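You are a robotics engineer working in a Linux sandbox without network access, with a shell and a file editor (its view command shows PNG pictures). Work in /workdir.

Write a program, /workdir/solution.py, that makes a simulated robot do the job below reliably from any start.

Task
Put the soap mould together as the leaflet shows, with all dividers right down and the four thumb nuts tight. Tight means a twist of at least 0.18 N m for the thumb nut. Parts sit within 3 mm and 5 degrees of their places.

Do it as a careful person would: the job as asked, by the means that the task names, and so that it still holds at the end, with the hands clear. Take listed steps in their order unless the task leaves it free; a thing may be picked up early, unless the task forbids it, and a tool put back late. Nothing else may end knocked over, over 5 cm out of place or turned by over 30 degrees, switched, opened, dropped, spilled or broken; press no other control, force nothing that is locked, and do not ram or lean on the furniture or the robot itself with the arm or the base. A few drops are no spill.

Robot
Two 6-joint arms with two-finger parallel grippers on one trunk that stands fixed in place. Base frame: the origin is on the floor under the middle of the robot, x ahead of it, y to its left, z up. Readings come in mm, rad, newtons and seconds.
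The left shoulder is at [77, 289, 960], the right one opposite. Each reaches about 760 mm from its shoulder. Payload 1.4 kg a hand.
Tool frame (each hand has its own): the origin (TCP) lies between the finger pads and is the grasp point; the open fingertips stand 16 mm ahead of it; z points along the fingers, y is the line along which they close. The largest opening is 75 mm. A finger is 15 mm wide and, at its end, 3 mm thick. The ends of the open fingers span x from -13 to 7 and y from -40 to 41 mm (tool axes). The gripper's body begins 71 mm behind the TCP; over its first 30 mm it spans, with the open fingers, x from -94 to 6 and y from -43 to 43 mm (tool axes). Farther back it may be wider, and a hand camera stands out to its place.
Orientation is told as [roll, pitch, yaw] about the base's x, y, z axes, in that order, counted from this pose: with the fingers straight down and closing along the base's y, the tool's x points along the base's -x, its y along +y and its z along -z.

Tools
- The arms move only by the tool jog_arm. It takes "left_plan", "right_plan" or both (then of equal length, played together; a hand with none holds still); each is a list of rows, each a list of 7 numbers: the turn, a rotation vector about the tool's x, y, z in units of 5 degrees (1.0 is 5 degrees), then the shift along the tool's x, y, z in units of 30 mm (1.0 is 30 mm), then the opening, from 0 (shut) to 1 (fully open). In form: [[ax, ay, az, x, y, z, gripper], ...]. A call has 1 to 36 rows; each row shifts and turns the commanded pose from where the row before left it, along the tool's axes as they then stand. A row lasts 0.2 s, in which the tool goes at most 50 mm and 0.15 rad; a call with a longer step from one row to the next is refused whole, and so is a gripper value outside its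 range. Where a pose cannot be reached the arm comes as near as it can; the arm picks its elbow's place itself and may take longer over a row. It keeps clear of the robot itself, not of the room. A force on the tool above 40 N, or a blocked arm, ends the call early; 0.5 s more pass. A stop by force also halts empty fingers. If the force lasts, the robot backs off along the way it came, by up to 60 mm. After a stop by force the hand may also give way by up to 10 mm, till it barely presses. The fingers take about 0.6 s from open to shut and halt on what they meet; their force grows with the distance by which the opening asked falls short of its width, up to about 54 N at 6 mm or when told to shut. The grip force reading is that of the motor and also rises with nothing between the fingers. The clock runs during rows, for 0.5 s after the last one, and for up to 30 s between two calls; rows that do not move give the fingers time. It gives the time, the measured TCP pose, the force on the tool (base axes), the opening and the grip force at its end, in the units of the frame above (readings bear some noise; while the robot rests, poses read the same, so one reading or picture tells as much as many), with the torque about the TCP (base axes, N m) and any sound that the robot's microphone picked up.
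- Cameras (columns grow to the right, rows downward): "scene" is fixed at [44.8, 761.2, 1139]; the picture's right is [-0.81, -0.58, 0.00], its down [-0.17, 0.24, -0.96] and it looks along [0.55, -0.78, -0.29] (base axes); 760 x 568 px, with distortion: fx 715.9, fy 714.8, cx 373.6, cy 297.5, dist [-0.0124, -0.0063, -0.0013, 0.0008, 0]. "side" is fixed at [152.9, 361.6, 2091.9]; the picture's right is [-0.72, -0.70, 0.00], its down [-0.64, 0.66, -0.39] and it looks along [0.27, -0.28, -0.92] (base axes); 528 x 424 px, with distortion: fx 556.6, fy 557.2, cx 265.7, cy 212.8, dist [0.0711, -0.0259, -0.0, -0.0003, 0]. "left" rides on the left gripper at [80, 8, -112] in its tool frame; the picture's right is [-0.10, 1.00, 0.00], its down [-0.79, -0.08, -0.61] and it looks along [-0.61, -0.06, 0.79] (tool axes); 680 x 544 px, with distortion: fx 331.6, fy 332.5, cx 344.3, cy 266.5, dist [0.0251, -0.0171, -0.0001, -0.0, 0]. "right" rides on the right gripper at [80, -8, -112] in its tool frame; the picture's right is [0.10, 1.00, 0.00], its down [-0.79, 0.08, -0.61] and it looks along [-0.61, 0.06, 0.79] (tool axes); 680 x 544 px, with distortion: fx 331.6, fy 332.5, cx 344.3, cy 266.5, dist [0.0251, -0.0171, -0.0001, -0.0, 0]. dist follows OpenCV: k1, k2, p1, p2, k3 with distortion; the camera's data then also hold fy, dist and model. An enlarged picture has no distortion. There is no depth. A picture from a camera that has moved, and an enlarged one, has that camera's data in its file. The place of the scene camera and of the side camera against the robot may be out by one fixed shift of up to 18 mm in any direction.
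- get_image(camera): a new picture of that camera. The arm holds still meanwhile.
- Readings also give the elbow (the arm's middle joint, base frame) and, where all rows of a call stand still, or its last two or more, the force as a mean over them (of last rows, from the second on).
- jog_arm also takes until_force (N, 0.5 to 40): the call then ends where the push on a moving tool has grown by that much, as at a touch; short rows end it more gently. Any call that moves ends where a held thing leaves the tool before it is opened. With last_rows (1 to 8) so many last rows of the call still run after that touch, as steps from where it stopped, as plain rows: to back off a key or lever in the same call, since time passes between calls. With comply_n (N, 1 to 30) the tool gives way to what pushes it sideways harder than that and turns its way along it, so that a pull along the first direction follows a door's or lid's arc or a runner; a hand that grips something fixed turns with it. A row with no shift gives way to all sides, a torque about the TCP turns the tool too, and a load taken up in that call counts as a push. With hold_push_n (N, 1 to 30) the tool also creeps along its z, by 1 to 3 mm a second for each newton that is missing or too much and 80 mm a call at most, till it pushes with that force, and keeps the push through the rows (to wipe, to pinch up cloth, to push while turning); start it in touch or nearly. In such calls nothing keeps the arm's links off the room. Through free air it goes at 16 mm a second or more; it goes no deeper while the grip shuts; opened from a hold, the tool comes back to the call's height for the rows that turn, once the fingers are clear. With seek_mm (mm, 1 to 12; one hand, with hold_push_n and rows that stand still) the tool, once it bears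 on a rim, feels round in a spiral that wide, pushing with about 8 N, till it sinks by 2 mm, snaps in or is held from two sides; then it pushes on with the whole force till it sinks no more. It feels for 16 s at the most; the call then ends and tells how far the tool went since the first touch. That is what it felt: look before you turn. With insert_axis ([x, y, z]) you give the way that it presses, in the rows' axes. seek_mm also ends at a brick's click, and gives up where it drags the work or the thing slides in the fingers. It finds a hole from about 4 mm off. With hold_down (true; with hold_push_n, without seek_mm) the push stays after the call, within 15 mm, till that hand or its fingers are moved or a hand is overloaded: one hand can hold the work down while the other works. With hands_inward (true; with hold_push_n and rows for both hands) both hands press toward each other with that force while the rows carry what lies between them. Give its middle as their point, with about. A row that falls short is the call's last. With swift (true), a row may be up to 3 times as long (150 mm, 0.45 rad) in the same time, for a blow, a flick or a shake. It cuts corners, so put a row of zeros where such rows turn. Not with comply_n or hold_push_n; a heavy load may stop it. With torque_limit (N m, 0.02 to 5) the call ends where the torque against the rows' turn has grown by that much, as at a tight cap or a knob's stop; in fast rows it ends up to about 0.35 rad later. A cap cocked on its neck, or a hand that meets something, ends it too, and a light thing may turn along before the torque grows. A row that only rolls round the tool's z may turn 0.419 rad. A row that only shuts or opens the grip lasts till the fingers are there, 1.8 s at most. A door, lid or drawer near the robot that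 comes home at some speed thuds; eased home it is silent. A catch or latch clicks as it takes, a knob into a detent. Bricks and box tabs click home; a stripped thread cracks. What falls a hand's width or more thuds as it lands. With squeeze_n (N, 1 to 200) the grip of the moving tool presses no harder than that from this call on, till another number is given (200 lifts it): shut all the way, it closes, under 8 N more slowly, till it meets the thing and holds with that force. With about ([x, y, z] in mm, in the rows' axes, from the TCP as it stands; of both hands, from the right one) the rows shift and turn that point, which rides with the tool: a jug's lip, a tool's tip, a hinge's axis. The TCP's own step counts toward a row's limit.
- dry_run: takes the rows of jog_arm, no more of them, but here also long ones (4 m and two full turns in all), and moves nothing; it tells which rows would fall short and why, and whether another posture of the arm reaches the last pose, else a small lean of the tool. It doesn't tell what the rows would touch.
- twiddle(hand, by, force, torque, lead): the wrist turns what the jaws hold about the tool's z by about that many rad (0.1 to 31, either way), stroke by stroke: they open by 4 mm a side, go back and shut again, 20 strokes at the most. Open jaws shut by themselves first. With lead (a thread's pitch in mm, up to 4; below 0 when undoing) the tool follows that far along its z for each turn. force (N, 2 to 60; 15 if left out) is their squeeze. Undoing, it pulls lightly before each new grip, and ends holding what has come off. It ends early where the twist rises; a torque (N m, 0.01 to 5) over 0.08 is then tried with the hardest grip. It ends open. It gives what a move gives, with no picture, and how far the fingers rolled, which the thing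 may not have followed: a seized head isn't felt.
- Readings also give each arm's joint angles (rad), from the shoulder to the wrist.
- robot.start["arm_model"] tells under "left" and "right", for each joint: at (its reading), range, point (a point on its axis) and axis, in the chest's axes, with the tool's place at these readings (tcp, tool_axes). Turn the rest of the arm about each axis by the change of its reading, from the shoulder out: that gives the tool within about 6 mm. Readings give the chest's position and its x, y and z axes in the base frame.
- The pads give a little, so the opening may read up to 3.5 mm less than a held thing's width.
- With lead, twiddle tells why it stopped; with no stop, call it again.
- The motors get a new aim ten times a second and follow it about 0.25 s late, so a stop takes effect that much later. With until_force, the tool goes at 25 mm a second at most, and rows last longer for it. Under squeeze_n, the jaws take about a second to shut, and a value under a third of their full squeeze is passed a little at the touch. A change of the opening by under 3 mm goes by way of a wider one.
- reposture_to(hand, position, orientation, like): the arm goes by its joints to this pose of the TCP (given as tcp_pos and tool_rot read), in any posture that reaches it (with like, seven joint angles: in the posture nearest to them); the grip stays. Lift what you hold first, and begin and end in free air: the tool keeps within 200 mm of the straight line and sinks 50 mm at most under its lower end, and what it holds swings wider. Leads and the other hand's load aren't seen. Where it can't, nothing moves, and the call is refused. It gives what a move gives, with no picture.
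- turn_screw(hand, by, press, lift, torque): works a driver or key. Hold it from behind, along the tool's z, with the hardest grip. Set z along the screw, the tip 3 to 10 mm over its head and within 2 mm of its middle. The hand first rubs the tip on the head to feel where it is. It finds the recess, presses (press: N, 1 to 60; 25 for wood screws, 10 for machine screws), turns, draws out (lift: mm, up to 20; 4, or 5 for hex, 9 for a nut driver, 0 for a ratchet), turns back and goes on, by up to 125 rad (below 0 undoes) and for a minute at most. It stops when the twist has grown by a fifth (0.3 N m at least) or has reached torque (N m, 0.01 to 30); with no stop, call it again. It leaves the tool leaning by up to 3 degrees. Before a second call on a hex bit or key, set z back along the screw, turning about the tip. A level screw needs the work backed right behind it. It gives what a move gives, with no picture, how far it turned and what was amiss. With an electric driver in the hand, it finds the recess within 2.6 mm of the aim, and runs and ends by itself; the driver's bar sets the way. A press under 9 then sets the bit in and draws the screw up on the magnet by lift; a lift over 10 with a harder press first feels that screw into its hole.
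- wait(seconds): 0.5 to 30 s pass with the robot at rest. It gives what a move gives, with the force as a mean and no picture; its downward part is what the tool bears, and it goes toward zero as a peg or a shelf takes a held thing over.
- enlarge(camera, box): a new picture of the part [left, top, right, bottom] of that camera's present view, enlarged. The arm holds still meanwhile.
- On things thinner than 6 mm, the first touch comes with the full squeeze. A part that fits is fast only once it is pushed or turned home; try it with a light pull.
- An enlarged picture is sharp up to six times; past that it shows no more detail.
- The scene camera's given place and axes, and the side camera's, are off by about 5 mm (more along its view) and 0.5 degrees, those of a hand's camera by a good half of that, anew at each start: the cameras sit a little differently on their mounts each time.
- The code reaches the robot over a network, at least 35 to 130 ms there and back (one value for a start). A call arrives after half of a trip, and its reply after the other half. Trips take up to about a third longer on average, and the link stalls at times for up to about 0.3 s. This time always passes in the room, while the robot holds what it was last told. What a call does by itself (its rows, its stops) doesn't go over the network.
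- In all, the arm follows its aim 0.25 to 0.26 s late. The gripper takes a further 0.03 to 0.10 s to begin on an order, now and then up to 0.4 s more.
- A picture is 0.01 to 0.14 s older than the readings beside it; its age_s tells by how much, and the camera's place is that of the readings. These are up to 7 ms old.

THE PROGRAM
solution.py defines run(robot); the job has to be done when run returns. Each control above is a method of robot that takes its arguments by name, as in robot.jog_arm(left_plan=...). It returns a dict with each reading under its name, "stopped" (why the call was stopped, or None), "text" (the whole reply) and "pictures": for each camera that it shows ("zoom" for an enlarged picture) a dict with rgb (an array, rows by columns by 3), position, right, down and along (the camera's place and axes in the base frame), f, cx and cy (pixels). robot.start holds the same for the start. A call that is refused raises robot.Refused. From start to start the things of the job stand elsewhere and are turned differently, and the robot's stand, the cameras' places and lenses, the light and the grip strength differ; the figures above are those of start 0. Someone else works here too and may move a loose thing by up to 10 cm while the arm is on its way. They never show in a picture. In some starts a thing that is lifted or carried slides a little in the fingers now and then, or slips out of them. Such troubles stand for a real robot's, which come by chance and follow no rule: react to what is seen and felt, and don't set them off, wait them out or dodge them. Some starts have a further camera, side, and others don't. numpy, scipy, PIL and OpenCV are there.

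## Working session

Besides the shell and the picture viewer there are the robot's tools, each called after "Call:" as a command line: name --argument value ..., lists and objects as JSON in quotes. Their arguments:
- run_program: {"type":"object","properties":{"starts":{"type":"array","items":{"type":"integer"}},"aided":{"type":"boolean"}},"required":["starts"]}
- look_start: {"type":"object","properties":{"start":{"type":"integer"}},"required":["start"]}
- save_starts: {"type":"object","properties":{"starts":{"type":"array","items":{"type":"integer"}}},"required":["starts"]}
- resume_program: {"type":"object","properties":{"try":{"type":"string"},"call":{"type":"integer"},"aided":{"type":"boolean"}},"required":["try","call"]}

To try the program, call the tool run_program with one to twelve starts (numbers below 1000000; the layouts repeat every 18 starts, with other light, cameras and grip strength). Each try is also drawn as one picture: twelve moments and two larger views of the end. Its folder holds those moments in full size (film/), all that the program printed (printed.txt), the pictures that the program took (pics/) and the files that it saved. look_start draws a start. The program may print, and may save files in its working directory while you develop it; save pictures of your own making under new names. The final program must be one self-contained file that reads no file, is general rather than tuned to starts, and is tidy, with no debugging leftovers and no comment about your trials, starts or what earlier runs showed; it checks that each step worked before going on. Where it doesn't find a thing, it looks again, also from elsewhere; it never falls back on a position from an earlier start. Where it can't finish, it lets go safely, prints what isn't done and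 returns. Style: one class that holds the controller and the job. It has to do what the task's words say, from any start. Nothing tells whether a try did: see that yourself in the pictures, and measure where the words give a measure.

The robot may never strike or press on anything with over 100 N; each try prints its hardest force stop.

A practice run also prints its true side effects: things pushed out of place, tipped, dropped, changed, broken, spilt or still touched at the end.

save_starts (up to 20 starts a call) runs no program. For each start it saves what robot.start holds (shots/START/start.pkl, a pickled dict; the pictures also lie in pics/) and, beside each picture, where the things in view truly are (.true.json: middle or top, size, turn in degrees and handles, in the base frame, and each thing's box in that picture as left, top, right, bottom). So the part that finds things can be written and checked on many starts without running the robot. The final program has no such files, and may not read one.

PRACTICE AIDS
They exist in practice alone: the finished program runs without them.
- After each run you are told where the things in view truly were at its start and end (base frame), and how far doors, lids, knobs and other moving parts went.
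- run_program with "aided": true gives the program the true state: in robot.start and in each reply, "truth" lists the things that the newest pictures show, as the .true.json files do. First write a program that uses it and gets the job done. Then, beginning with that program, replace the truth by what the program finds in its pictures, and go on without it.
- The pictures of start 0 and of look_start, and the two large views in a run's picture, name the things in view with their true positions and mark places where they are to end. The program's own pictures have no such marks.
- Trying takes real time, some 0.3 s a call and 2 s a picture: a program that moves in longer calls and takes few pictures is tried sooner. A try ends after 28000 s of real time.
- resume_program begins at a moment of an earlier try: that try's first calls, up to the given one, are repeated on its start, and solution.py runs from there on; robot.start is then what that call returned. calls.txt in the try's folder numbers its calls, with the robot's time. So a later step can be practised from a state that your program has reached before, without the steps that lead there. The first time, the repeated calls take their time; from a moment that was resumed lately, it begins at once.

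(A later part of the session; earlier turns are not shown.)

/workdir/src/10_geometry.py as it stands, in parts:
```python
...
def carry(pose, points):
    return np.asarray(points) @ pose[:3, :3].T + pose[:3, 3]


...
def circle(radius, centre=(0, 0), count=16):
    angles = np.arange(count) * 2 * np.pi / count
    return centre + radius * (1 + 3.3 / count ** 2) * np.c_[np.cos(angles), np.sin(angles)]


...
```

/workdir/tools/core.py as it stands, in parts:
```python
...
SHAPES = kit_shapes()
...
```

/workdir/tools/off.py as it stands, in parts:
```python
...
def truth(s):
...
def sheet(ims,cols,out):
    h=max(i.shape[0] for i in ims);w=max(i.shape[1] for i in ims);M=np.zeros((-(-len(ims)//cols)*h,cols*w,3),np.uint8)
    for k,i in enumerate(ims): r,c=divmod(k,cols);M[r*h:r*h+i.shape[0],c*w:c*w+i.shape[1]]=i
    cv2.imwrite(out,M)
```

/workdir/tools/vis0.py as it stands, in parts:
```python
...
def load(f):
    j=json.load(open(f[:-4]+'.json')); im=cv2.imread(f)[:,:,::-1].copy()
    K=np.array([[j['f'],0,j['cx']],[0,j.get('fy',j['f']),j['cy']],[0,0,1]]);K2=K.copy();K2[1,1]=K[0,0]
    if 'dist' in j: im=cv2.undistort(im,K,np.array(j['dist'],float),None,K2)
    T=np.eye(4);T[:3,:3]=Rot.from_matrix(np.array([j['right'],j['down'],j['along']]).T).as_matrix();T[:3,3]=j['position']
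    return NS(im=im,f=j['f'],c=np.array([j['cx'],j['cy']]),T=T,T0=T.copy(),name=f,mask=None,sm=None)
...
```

```bash
cd /workdir && cat tools/off.py tools/t1.py; cat v/t1.txt | head -150
```

```text
# offline helpers
import sys;sys.path.insert(0,'/workdir/tools')
from core import *
import pickle,json,glob,time
np.set_printoptions(suppress=True,linewidth=200,precision=2)
KIND={'mould base':'base','mould end':'end','mould side':'side','long divider':'long divider','short divider':'short divider','thumb nut':'nut','mould kit board':'board'}
def truth(s):
    th={}
    for f in glob.glob(f'/workdir/shots/{s%18}/pics/*.true.json'):
        for t in json.load(open(f))['things']: th[(t['name'],tuple(t['centre']))]=t
    out=[]
    for k in sorted(th):
        t=th[k]
        if t['name'] not in KIND: continue
        kind=KIND[t['name']];p=np.array(t['centre']);p[2]={'base':761.5,'board':746}.get(kind,p[2])
        out.append((kind,frame(p,turn(Z,np.radians(t['yaw'])+np.pi*(kind in('end','side')))),t['tilt']))
    return sorted(out,key=lambda t:(t[0]!='board',t[0]!='base'))
def pic(f):
    j=json.load(open(f[:-4]+'.json'));j['rgb']=cv2.imread(f)[:,:,::-1].copy();return j
def survey(s):
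    run=sorted(glob.glob(f'/workdir/runs/0[01][09]_start{s}'))[-1]
    L=pickle.load(open(run+'/log.pkl','rb'));fs=sorted(glob.glob(run+'/pics/*zoom.png'));out=[]
    for e in L:
        if e['kind']=='jog': last=e['r']
        else: out.append((e['cam'],last,pic(fs.pop(0))))
    return Record(start=pickle.load(open(f'/workdir/shots/{s}/start.pkl','rb'))),out
def draw(a,v,sc=1,parts=None,mask=True):
    im=cv2.resize(v.rgb[:,:,::-1],None,fx=sc,fy=sc,interpolation=cv2.INTER_CUBIC if sc>1 else cv2.INTER_AREA);so=a.solids()
    for b in parts or [p for p in a.parts if p.known]:
        s=a.edges_in(v,b,so)
        if s is None: continue
        for p,t,k in zip((s.spots+.5)*sc-.5,s.tangents,s.bold): cv2.line(im,tuple(((p-t)*16).astype(int).tolist()),tuple(((p+t)*16).astype(int).tolist()),(0,255,0) if k else(255,0,255),1,cv2.LINE_AA,4)
    if mask: cv2.drawContours(im,[(c*sc).astype(int) for c in cv2.findContours(v.blocked,cv2.RETR_LIST,cv2.CHAIN_APPROX_SIMPLE)[0]],-1,(0,0,255),1)
    return im
def sheet(ims,cols,out):
    h=max(i.shape[0] for i in ims);w=max(i.shape[1] for i in ims);M=np.zeros((-(-len(ims)//cols)*h,cols*w,3),np.uint8)
    for k,i in enumerate(ims): r,c=divmod(k,cols);M[r*h:r*h+i.shape[0],c*w:c*w+i.shape[1]]=i
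    cv2.imwrite(out,M)
from off import *
# calibrate on the truth, gather labelled colours
D={}
for s in map(int,sys.argv[1:]):
    robot,S=survey(s);a=MouldAssembler(robot);t0=time.time();tr=truth(s)
    a.board=a.new_part('board',None,tr[0][1],[1,1,.2,.001,.001,.01])
    for k,T,tilt in tr[1:]:
        if tilt<8: a.new_part(k,a.board,T,[.6,.6,.5,.002,.05*(tilt>0),.008])
    V=[]
    for n,(h,r,p) in enumerate(S):
        a.read(r);arm=getattr(a,h);v=a.new_view(arm,p)
        if n%7==0:
            snap=a.snapshot();best=[]
            for d4,d5 in itertools.product((-.05,0,.05),repeat=2):
                a.restore(snap);c=np.zeros(len(a.cov));c[arm.at.start+3]=d4;c[arm.at.start+4]=d5;a.restore(snap,c);f=a.fit([v],a.parts[:2]);best.append((a.agreement(f,a.parts[1])[0],len(best),a.snapshot()))
            a.restore(max(best)[2]);print('  first',[round(b[0],2) for b in best])
        a.note_tint(v);f=a.fit([v],a.parts);V.append(a.keep(v))
        if len(sys.argv)==2: print(n,h,v.tint,' '.join('%s %.2f/%d'%(p.name[:2],*a.agreement(f,p)) for p in a.parts if a.agreement(f,p)[1]))
        so=a.solids()
        for p in a.parts:
            lo,hi=p.shape.bounds;P=box_skin(lo,hi,6 if p.name in('board','base') else 2.5)
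            P=P[((P>lo+1.9)&(P<hi-1.9)).sum(1)==2]
            if p.name=='nut': P=P[(np.hypot(P[:,0],P[:,1])<10)&(P[:,2]>0)]
            groups={p.shape.colour:P}
            if p.name=='base': i=(abs(P[:,0])<105)&(abs(P[:,1])<50);o=(abs(P[:,0])>112)|(abs(P[:,1])>57);groups={'sheet':P[i],'plate':P[o]}
            if p.name=='board': groups['table']=np.array([(x,y,-6) for x in range(-500,500,5) for y in(-150,-160)]+[(x,y,-6) for x in(-500,-460,460,500) for y in range(-140,200,5)])
            for c,P in groups.items():
                i,sp=a.in_sight(v,carry(a.pose(p),P),so)
                if len(i)>3: D.setdefault((s,h,c),[]).append(colour_features(sample(v.smooth,sp[None,i]))[0][::3]-v.tint)
    print(s,round(time.time()-t0),[(x.errors[:6]*1e3).round() for x in a.arms],[x.errors[24:].round() for x in a.arms],[x.tint for x in a.arms],flush=True)
if len(sys.argv)==2: sheet([draw(a,V[i],.75) for i in(0,1,3,7,8,10)],3,'v/a.png')
pickle.dump({k:np.vstack(v) for k,v in D.items()},open(f'v/col_{sys.argv[1]}.pkl','wb'))
  first [np.float64(0.99), np.float64(0.99), np.float64(0.99), np.float64(0.99), np.float64(0.99), np.float64(0.55), np.float64(0.19), np.float64(0.13), np.float64(0.35)]
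  first [np.float64(0.41), np.float64(0.94), np.float64(0.94), np.float64(0.94), np.float64(0.94), np.float64(0.94), np.float64(0.94), np.float64(0.94), np.float64(0.94)]
1 6 [array([  0.,  -9., -16., -20., -16.,  12.]), array([ 15., -14., -10.,  64.,  57.,  -4.])] [array([-4.,  4., -2.]), array([13.,  5., -4.])] [array([ 4.62, -0.02, -0.1 ], dtype=float32), array([ 4.6 , -0.02, -0.11], dtype=float32)]
  first [np.float64(0.94), np.float64(0.94), np.float64(0.94), np.float64(0.94), np.float64(0.94), np.float64(0.94), np.float64(0.2), np.float64(0.11), np.float64(0.26)]
  first [np.float64(0.96), np.float64(0.96), np.float64(0.96), np.float64(0.96), np.float64(0.96), np.float64(0.96), np.float64(0.29), np.float64(0.96), np.float64(0.96)]
2 6 [array([  3., -12., -10., -19.,  14.,  10.]), array([  4.,   2., -12., -11.,  38., -38.])] [array([-4.,  0., -3.]), array([-0.,  5.,  0.])] [array([ 4.89, -0.03, -0.09], dtype=float32), array([ 5.02, -0.  , -0.11], dtype=float32)]
  first [np.float64(0.97), np.float64(0.97), np.float64(0.97), np.float64(0.97), np.float64(0.97), np.float64(0.97), np.float64(0.21), np.float64(0.31), np.float64(0.97)]
  first [np.float64(0.97), np.float64(0.97), np.float64(0.97), np.float64(0.97), np.float64(0.97), np.float64(0.97), np.float64(0.97), np.float64(0.97), np.float64(0.47)]
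3 6 [array([ 11., -10., -11.,  -1.,  39.,  24.]), array([-12.,  -2., -25.,  48., -35.,  -5.])] [array([ 1., -1., -1.]), array([ 9., -2., -1.])] [array([ 4.77,  0.01, -0.06], dtype=float32), array([ 4.75, -0.01, -0.08], dtype=float32)]
  first [np.float64(0.92), np.float64(0.92), np.float64(0.92), np.float64(0.92), np.float64(0.92), np.float64(0.92), np.float64(0.93), np.float64(0.93), np.float64(0.93)]
  first [np.float64(0.97), np.float64(0.97), np.float64(0.97), np.float64(0.97), np.float64(0.97), np.float64(0.97), np.float64(0.34), np.float64(0.97), np.float64(0.97)]
4 6 [array([ -5.,  -9., -21.,  50.,   1., -53.]), array([ 11.,  -9.,  -5.,  29.,  45., -18.])] [array([ 9., -3., -2.]), array([10.,  2., -4.])] [array([ 5.04, -0.  , -0.1 ], dtype=float32), array([ 4.73,  0.07, -0.15], dtype=float32)]
  first [np.float64(0.98), np.float64(0.98), np.float64(0.98), np.float64(0.98), np.float64(0.98), np.float64(0.98), np.float64(0.15), np.float64(0.23), np.float64(0.14)]
  first [np.float64(0.96), np.float64(0.96), np.float64(0.96), np.float64(0.96), np.float64(0.96), np.float64(0.96), np.float64(0.35), np.float64(0.45), np.float64(0.33)]
5 6 [array([ -5.,  -8., -15., -29., -18.,  46.]), array([ -1.,  -7., -17.,   7.,   5.,   2.])] [array([-6.,  4., -1.]), array([ 0.,  1., -2.])] [array([ 4.78, -0.08, -0.04], dtype=float32), array([ 4.74, -0.02, -0.08], dtype=float32)]
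  first [np.float64(0.42), np.float64(0.98), np.float64(0.98), np.float64(0.55), np.float64(0.98), np.float64(0.98), np.float64(0.98), np.float64(0.98), np.float64(0.98)]
  first [np.float64(0.91), np.float64(0.91), np.float64(0.91), np.float64(0.91), np.float64(0.91), np.float64(0.91), np.float64(0.39), np.float64(0.16), np.float64(0.37)]
6 6 [array([ 10., -21., -10.,  65.,  46.,   5.]), array([  1.,  -7., -15., -13.,  -5.,  -2.])] [array([13., -4., -5.]), array([-2., -1., -1.])] [array([ 4.83,  0.04, -0.13], dtype=float32), array([ 4.53, -0.01, -0.12], dtype=float32)]
  first [np.float64(0.88), np.float64(0.88), np.float64(0.34), np.float64(0.18), np.float64(0.21), np.float64(0.15), np.float64(0.22), np.float64(0.22), np.float64(0.19)]
  first [np.float64(0.97), np.float64(0.97), np.float64(0.97), np.float64(0.97), np.float64(0.97), np.float64(0.97), np.float64(0.97), np.float64(0.97), np.float64(0.97)]
7 7 [array([ -9., -14., -17., -81., -44., -15.]), array([-5., -4., -9., 28.,  6., -2.])] [array([-20.,   4.,   1.]), array([8., 3., 2.])] [array([ 4.82,  0.01, -0.09], dtype=float32), array([ 4.82, -0.02, -0.05], dtype=float32)]
  first [np.float64(0.34), np.float64(0.98), np.float64(0.98), np.float64(0.98), np.float64(0.98), np.float64(0.98), np.float64(0.64), np.float64(0.98), np.float64(0.98)]
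  first [np.float64(0.95), np.float64(0.95), np.float64(0.95), np.float64(0.58), np.float64(0.94), np.float64(0.95), np.float64(0.13), np.float64(0.18), np.float64(0.2)]
8 7 [array([ -4., -10., -12.,  57.,  21.,  27.]), array([  6.,  -3., -13., -37.,  23., -22.])] [array([13., -2., -4.]), array([-9.,  2., -3.])] [array([ 4.89,  0.  , -0.11], dtype=float32), array([ 4.67,  0.01, -0.12], dtype=float32)]
  first [np.float64(0.98), np.float64(0.98), np.float64(0.98), np.float64(0.98), np.float64(0.98), np.float64(0.98), np.float64(0.2), np.float64(0.22), np.float64(0.16)]
  first [np.float64(0.95), np.float64(0.95), np.float64(0.95), np.float64(0.95), np.float64(0.95), np.float64(0.54), np.float64(0.15), np.float64(0.18), np.float64(0.21)]
9 8 [array([ -4., -11., -14., -48.,  -3.,  36.]), array([  3.,  -6., -20., -38.,  13., -13.])] [array([-10.,   1.,   1.]), array([-9.,  2.,  3.])] [array([ 4.62,  0.01, -0.12], dtype=float32), array([ 4.49, -0.02, -0.1 ], dtype=float32)]
  first [np.float64(0.98), np.float64(0.98), np.float64(0.98), np.float64(0.98), np.float64(0.98), np.float64(0.98), np.float64(0.32), np.float64(0.98), np.float64(0.56)]
  first [np.float64(0.94), np.float64(0.94), np.float64(0.93), np.float64(0.94), np.float64(0.94), np.float64(0.93), np.float64(0.43), np.float64(0.94), np.float64(0.42)]
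10 6 [array([ -2., -11., -11.,  -7.,  10., -12.]), array([ -2.,  -8., -13., -11.,  -8., -27.])] [array([-0., -2., -2.]), array([ 0., -0., -1.])] [array([ 4.86, -0.02, -0.09], dtype=float32), array([ 4.67,  0.06, -0.13], dtype=float32)]
  first [np.float64(0.81), np.float64(0.81), np.float64(0.47), np.float64(0.81), np.float64(0.8), np.float64(0.81), np.float64(0.8), np.float64(0.81), np.float64(0.88)]
  first [np.float64(0.9), np.float64(0.9), np.float64(0.54), np.float64(0.9), np.float64(0.9), np.float64(0.9), np.float64(0.9), np.float64(0.9), np.float64(0.9)]
11 7 [array([  1., -29., -35.,  63.,  -6., -70.]), array([ -2., -15., -21.,  50.,   3., -17.])] [array([12., -1., -7.]), array([11.,  3., -4.])] [array([ 4.73, -0.01, -0.11], dtype=float32), array([ 4.79,  0.01, -0.12], dtype=float32)]
```

```bash
cd /workdir && time python3 tools/t1.py 12 13 14 15 16 17 | grep -v first; python3 - <<'E'
import pickle,numpy as np
np.set_printoptions(suppress=True,precision=2,linewidth=200)
D={}
for f in ('0','1','12'): D.update(pickle.load(open(f'/workdir/v/col_{f}.pkl','rb')))
cl=sorted({k[2] for k in D})
for c in cl:
    M=np.array([np.median(v,0) for k,v in D.items() if k[2]==c]);A=np.vstack([v[::max(1,len(v)//300)] for k,v in D.items() if k[2]==c])
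    print(c,len(M),'median of medians',np.median(M,0),'range',M.min(0),M.max(0),'\n    all p5,p25,50,75,95',*np.percentile(A,[5,25,50,75,95],0))
E
```

```text
12 6 [array([-10.,  -6., -22.,  62., -21.,  34.]), array([ 12.,  -7.,  -5., -38.,  43., -27.])] [array([11.,  3., -4.]), array([-3.,  5., -1.])] [array([ 4.77, -0.01, -0.09], dtype=float32), array([ 4.83,  0.01, -0.12], dtype=float32)]
13 7 [array([  3., -13., -23., -20.,  -9., -22.]), array([-1., -6., -9., 42.,  6., 65.])] [array([-6.,  3., -2.]), array([11., -0., -3.])] [array([ 4.92, -0.03, -0.11], dtype=float32), array([ 4.86, -0.04, -0.1 ], dtype=float32)]
14 6 [array([ 14.,  -5., -13., -25.,  49.,  29.]), array([ 3., -8., -6., 48., 37., 32.])] [array([-4., -0.,  1.]), array([14.,  3., -2.])] [array([ 4.91, -0.02, -0.09], dtype=float32), array([ 4.56, -0.  , -0.11], dtype=float32)]
15 6 [array([ -0., -15., -18.,  -2., -12.,  -4.]), array([-10.,  -4., -11.,  93.,   5., -46.])] [array([-1.,  2., -3.]), array([23.,  5., -3.])] [array([ 4.81, -0.  , -0.08], dtype=float32), array([ 4.76,  0.  , -0.06], dtype=float32)]
16 7 [array([  6., -27.,  -9.,  13.,  20.,   6.]), array([ -2., -17., -11.,  30.,   3., -49.])] [array([ 5., -0., -3.]), array([11.,  3., -1.])] [array([ 4.86, -0.01, -0.08], dtype=float32), array([ 4.71, -0.03, -0.08], dtype=float32)]
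17 7 [array([  6., -15., -11.,  29.,  36.,  -1.]), array([ -4.,  -7., -19., -15., -16., -52.])] [array([ 8., -4., -2.]), array([-3.,  1., -3.])] [array([ 4.77, -0.01, -0.08], dtype=float32), array([ 4.75, -0.02, -0.09], dtype=float32)]
black 36 median of medians [-0.92  0.12 -0.07] range [-1.13  0.09 -0.1 ] [-0.57  0.14 -0.03] 
    all p5,p25,50,75,95 [-1.99  0.09 -0.14] [-1.1   0.11 -0.09] [-0.98  0.13 -0.07] [-0.84  0.14 -0.04] [-0.59  0.19 -0.01]
board 36 median of medians [-0.01  0.   -0.  ] range [-0.02 -0.   -0.  ] [0. 0. 0.] 
    all p5,p25,50,75,95 [-0.42 -0.03 -0.04] [-0.13 -0.01 -0.01] [-0.01  0.   -0.  ] [0.08 0.01 0.01] [0.18 0.05 0.03]
brown 36 median of medians [-0.69  0.43 -0.36] range [-0.82  0.34 -0.4 ] [-0.49  0.45 -0.24] 
    all p5,p25,50,75,95 [-1.19  0.21 -0.49] [-0.83  0.37 -0.4 ] [-0.68  0.43 -0.35] [-0.55  0.45 -0.26] [-0.34  0.5  -0.11]
pine 36 median of medians [-0.14  0.27 -0.3 ] range [-0.26  0.24 -0.33] [ 0.07  0.29 -0.22] 
    all p5,p25,50,75,95 [-0.7   0.2  -0.38] [-0.33  0.25 -0.33] [-0.1   0.27 -0.3 ] [ 0.08  0.29 -0.25] [ 0.22  0.32 -0.16]
plate 36 median of medians [ 0.1   0.3  -0.34] range [ 0.03  0.28 -0.35] [ 0.14  0.31 -0.32] 
    all p5,p25,50,75,95 [-0.35  0.24 -0.41] [ 0.01  0.28 -0.37] [ 0.09  0.3  -0.34] [ 0.16  0.32 -0.31] [ 0.24  0.33 -0.25]
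sheet 36 median of medians [0.58 0.05 0.02] range [0.49 0.   0.01] [0.65 0.06 0.07] 
    all p5,p25,50,75,95 [0.49 0.01 0.  ] [0.54 0.05 0.02] [0.58 0.05 0.02] [0.61 0.06 0.03] [0.67 0.07 0.05]
table 36 median of medians [ 0.39  0.08 -0.01] range [ 0.24  0.07 -0.02] [0.47 0.1  0.01] 
    all p5,p25,50,75,95 [-0.09  0.06 -0.03] [ 0.23  0.07 -0.02] [ 0.38  0.08 -0.01] [0.45 0.1  0.  ] [0.52 0.11 0.02]
teal 36 median of medians [ 0.14 -0.27  0.06] range [-0.31 -0.3   0.04] [ 0.22 -0.23  0.07] 
    all p5,p25,50,75,95 [-0.36 -0.31 -0.01] [-0.04 -0.3   0.04] [ 0.12 -0.28  0.06] [ 0.24 -0.23  0.07] [ 0.33 -0.11  0.08]
white 36 median of medians [0.49 0.03 0.07] range [0.12 0.02 0.05] [0.56 0.06 0.08] 
    all p5,p25,50,75,95 [-0.14  0.02  0.02] [0.31 0.03 0.06] [0.48 0.03 0.07] [0.57 0.04 0.08] [0.65 0.07 0.09]
real	0m41.102s
user	1m14.682s
sys	0m0.187s
```

View /workdir/v/a.png

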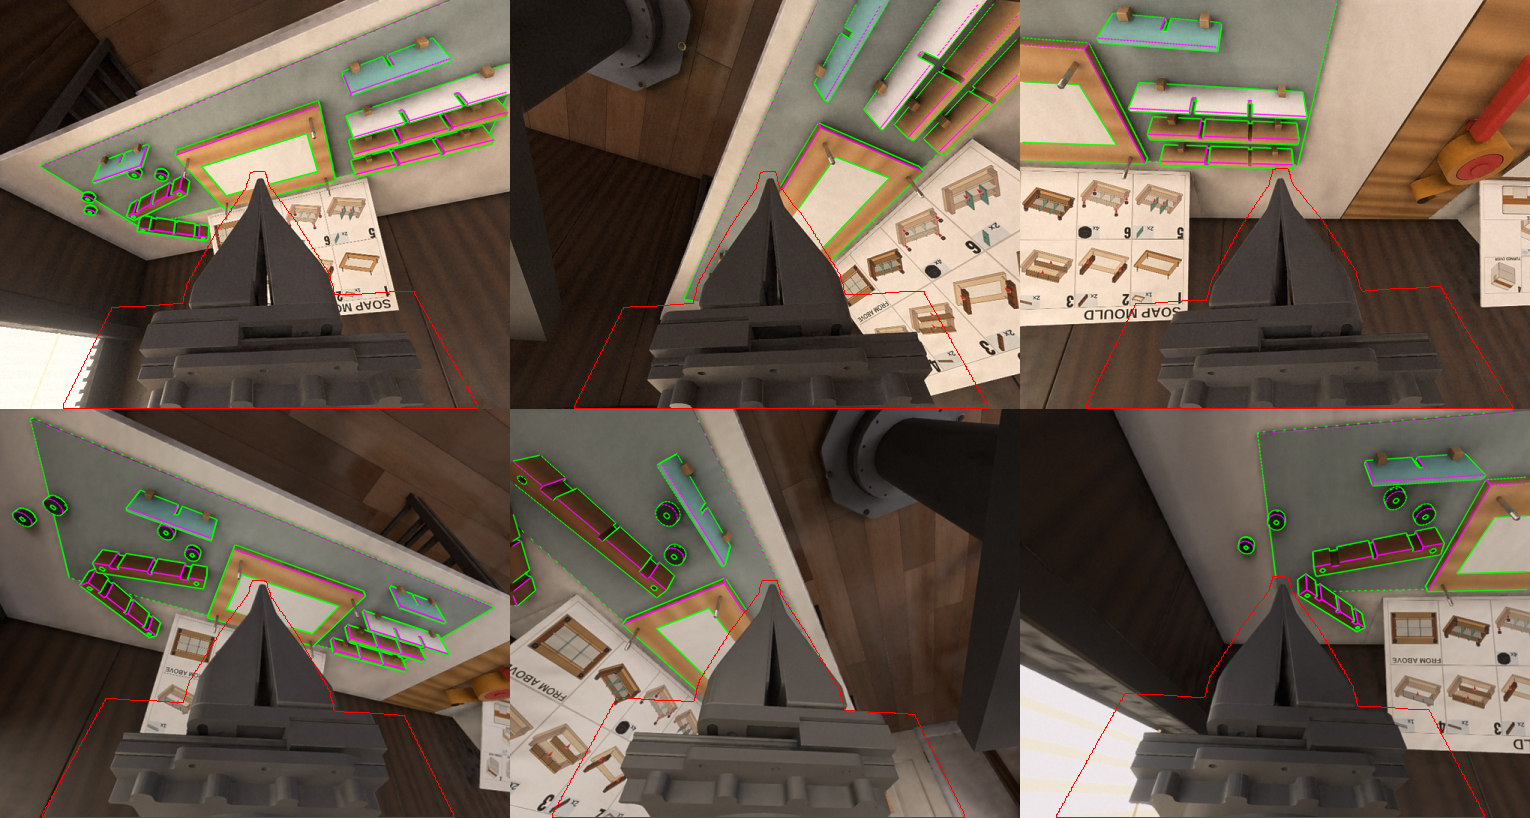

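```bash
cd /workdir && cat > tools/plan18.py <<'E'
from off import *
ims=[]
for s in range(18):
    im=np.full((330,520,3),255,np.uint8)
    def P(p): p=np.atleast_2d(p);return np.c_[260-p[:,1]*.42,350-p[:,0]*.42].astype(np.int32)
    col={'board':(200,200,200),'base':(120,190,230),'end':(30,50,130),'side':(60,140,220),'long divider':(150,150,150),'short divider':(170,170,0),'nut':(0,0,0)}
    for k,T,tilt in truth(s):
        c=carry(T,SHAPES[k].corners);cv2.fillConvexPoly(im,cv2.convexHull(P(c)),col[k] if tilt<8 else (0,0,255))
        if k in('end','side'): q=P(carry(T,[[0,0,0],[0,22,0]]));cv2.line(im,tuple(q[0].tolist()),tuple(q[1].tolist()),(0,0,0),1)
    for sd in(1,-1):
        for r in(500,625): cv2.circle(im,tuple(P([60,300*sd])[0].tolist()),int(r*.42),(0,160,0),1)
    cv2.putText(im,str(s),(5,25),0,.8,(0,0,0),2);cv2.rectangle(im,(0,0),(519,329),(0,0,0),1);ims.append(im[20:290])
    cv2.putText(ims[-1],str(s),(5,40),0,.8,(0,0,0),2)
sheet(ims,3,'v/b.png')
E
cd /workdir && PYTHONPATH=tools python3 tools/plan18.py
```

```text
Traceback (most recent call last):
  File "/workdir/tools/plan18.py", line 1, in <module>
    from off import *
  File "/workdir/tools/off.py", line 3, in <module>
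    from core import *
  File "/workdir/tools/core.py", line 10, in <module>
    import cv2
ModuleNotFoundError: No module named 'cv2'
```

View /workdir/v/b.png

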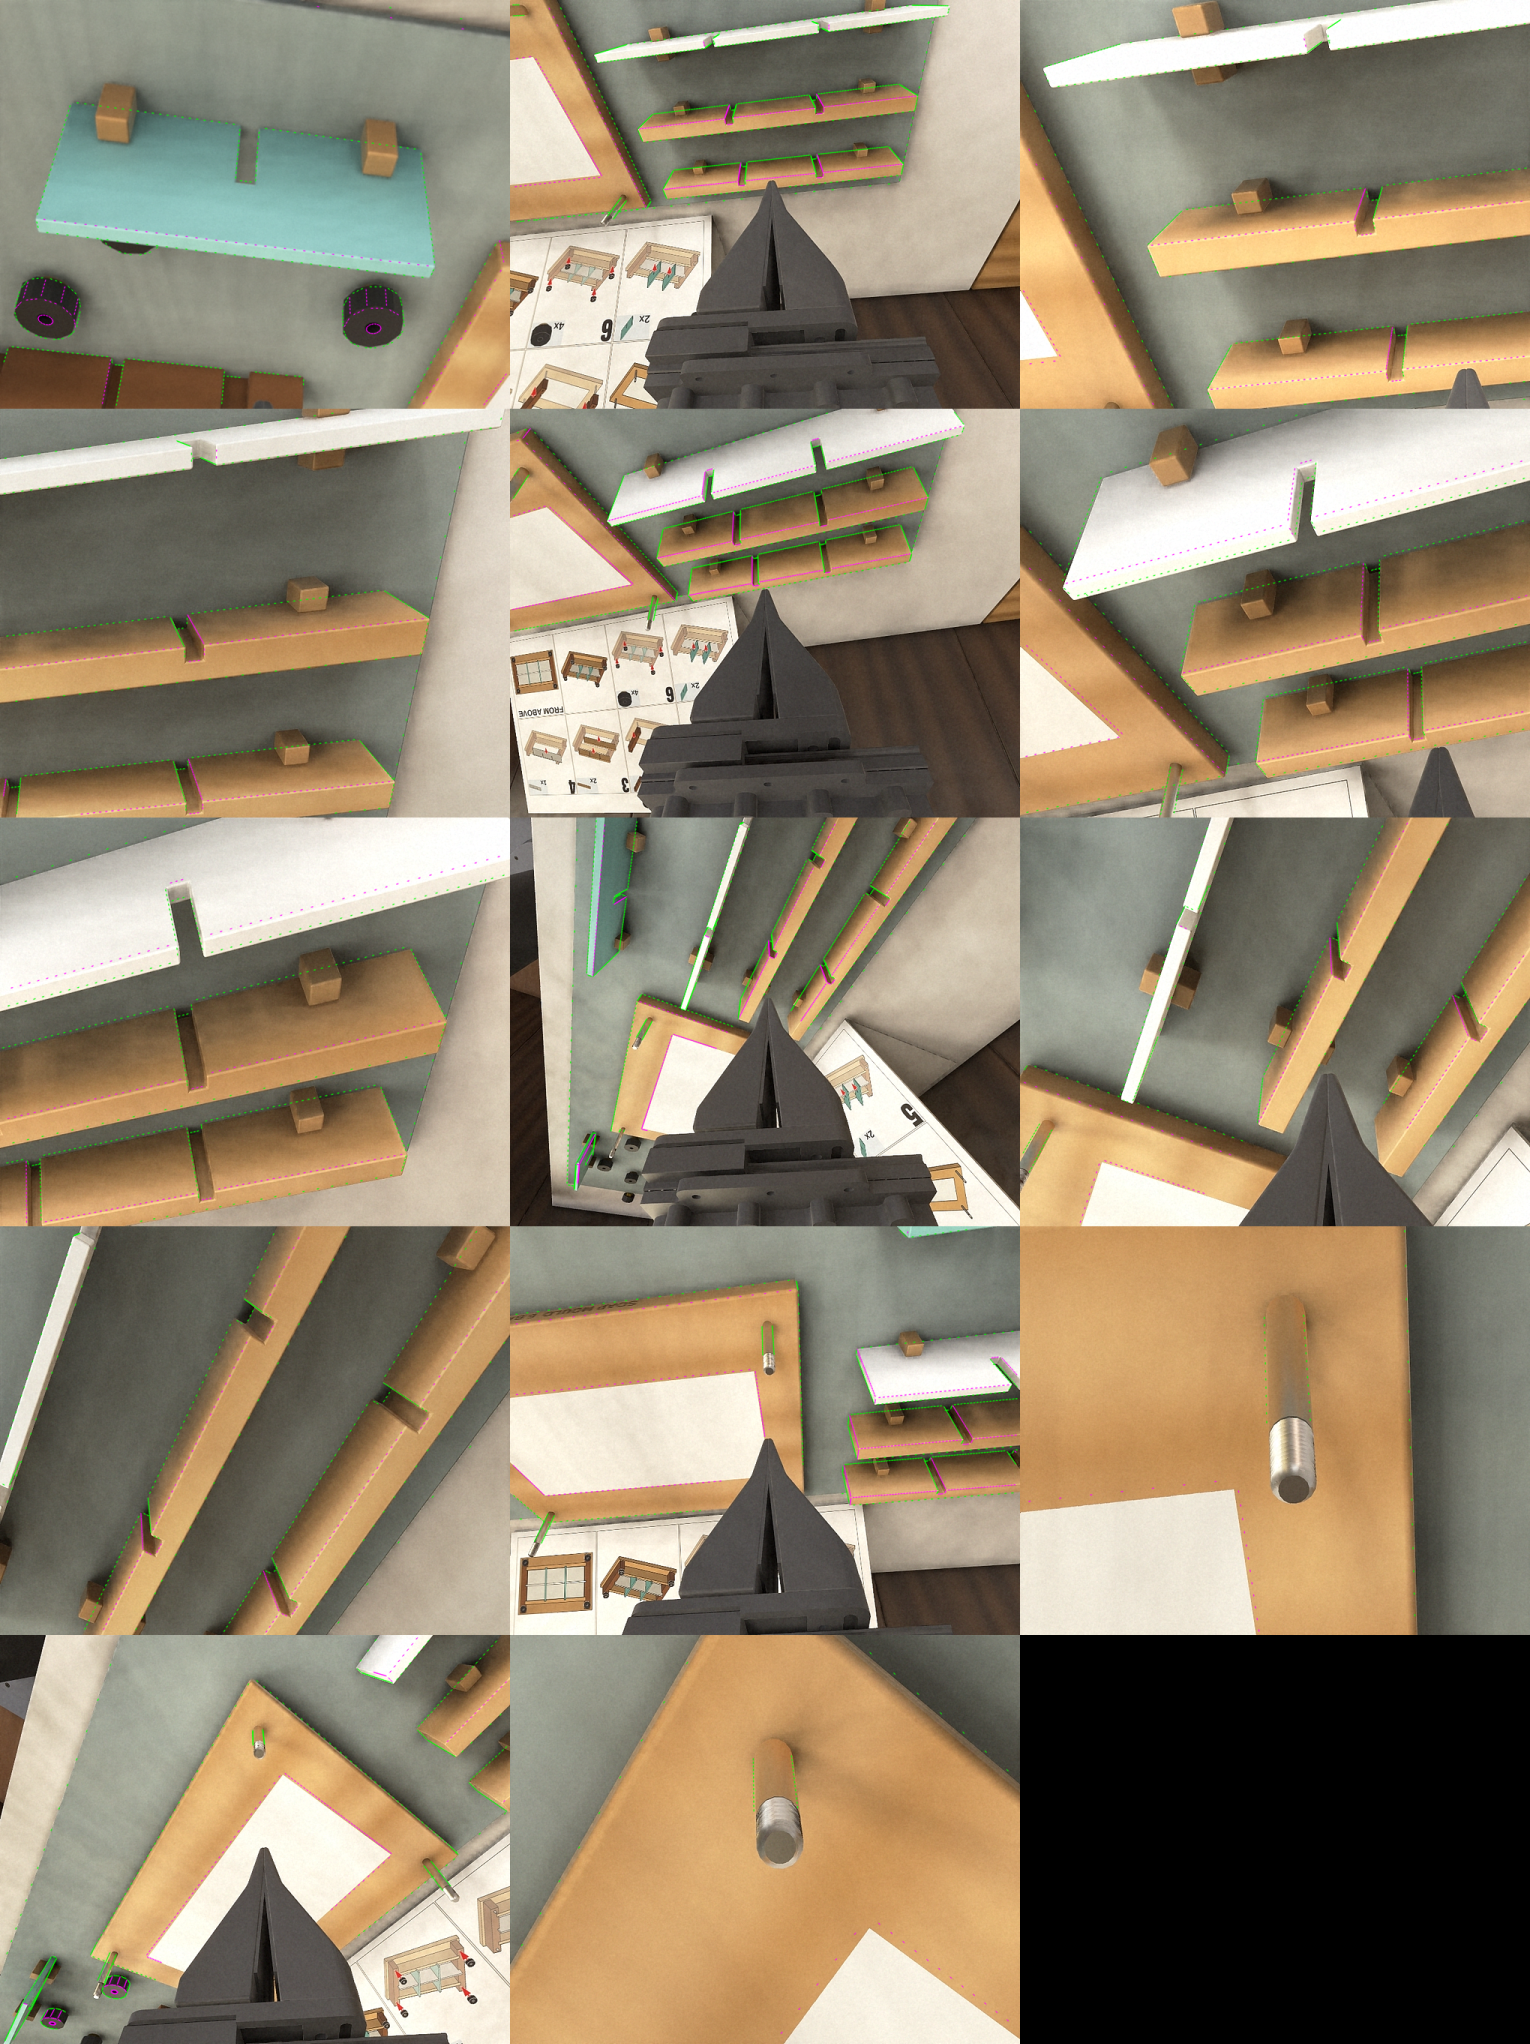

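```bash
cd /workdir && python3 tools/plan18.py && echo ok
```

```text
ok
```

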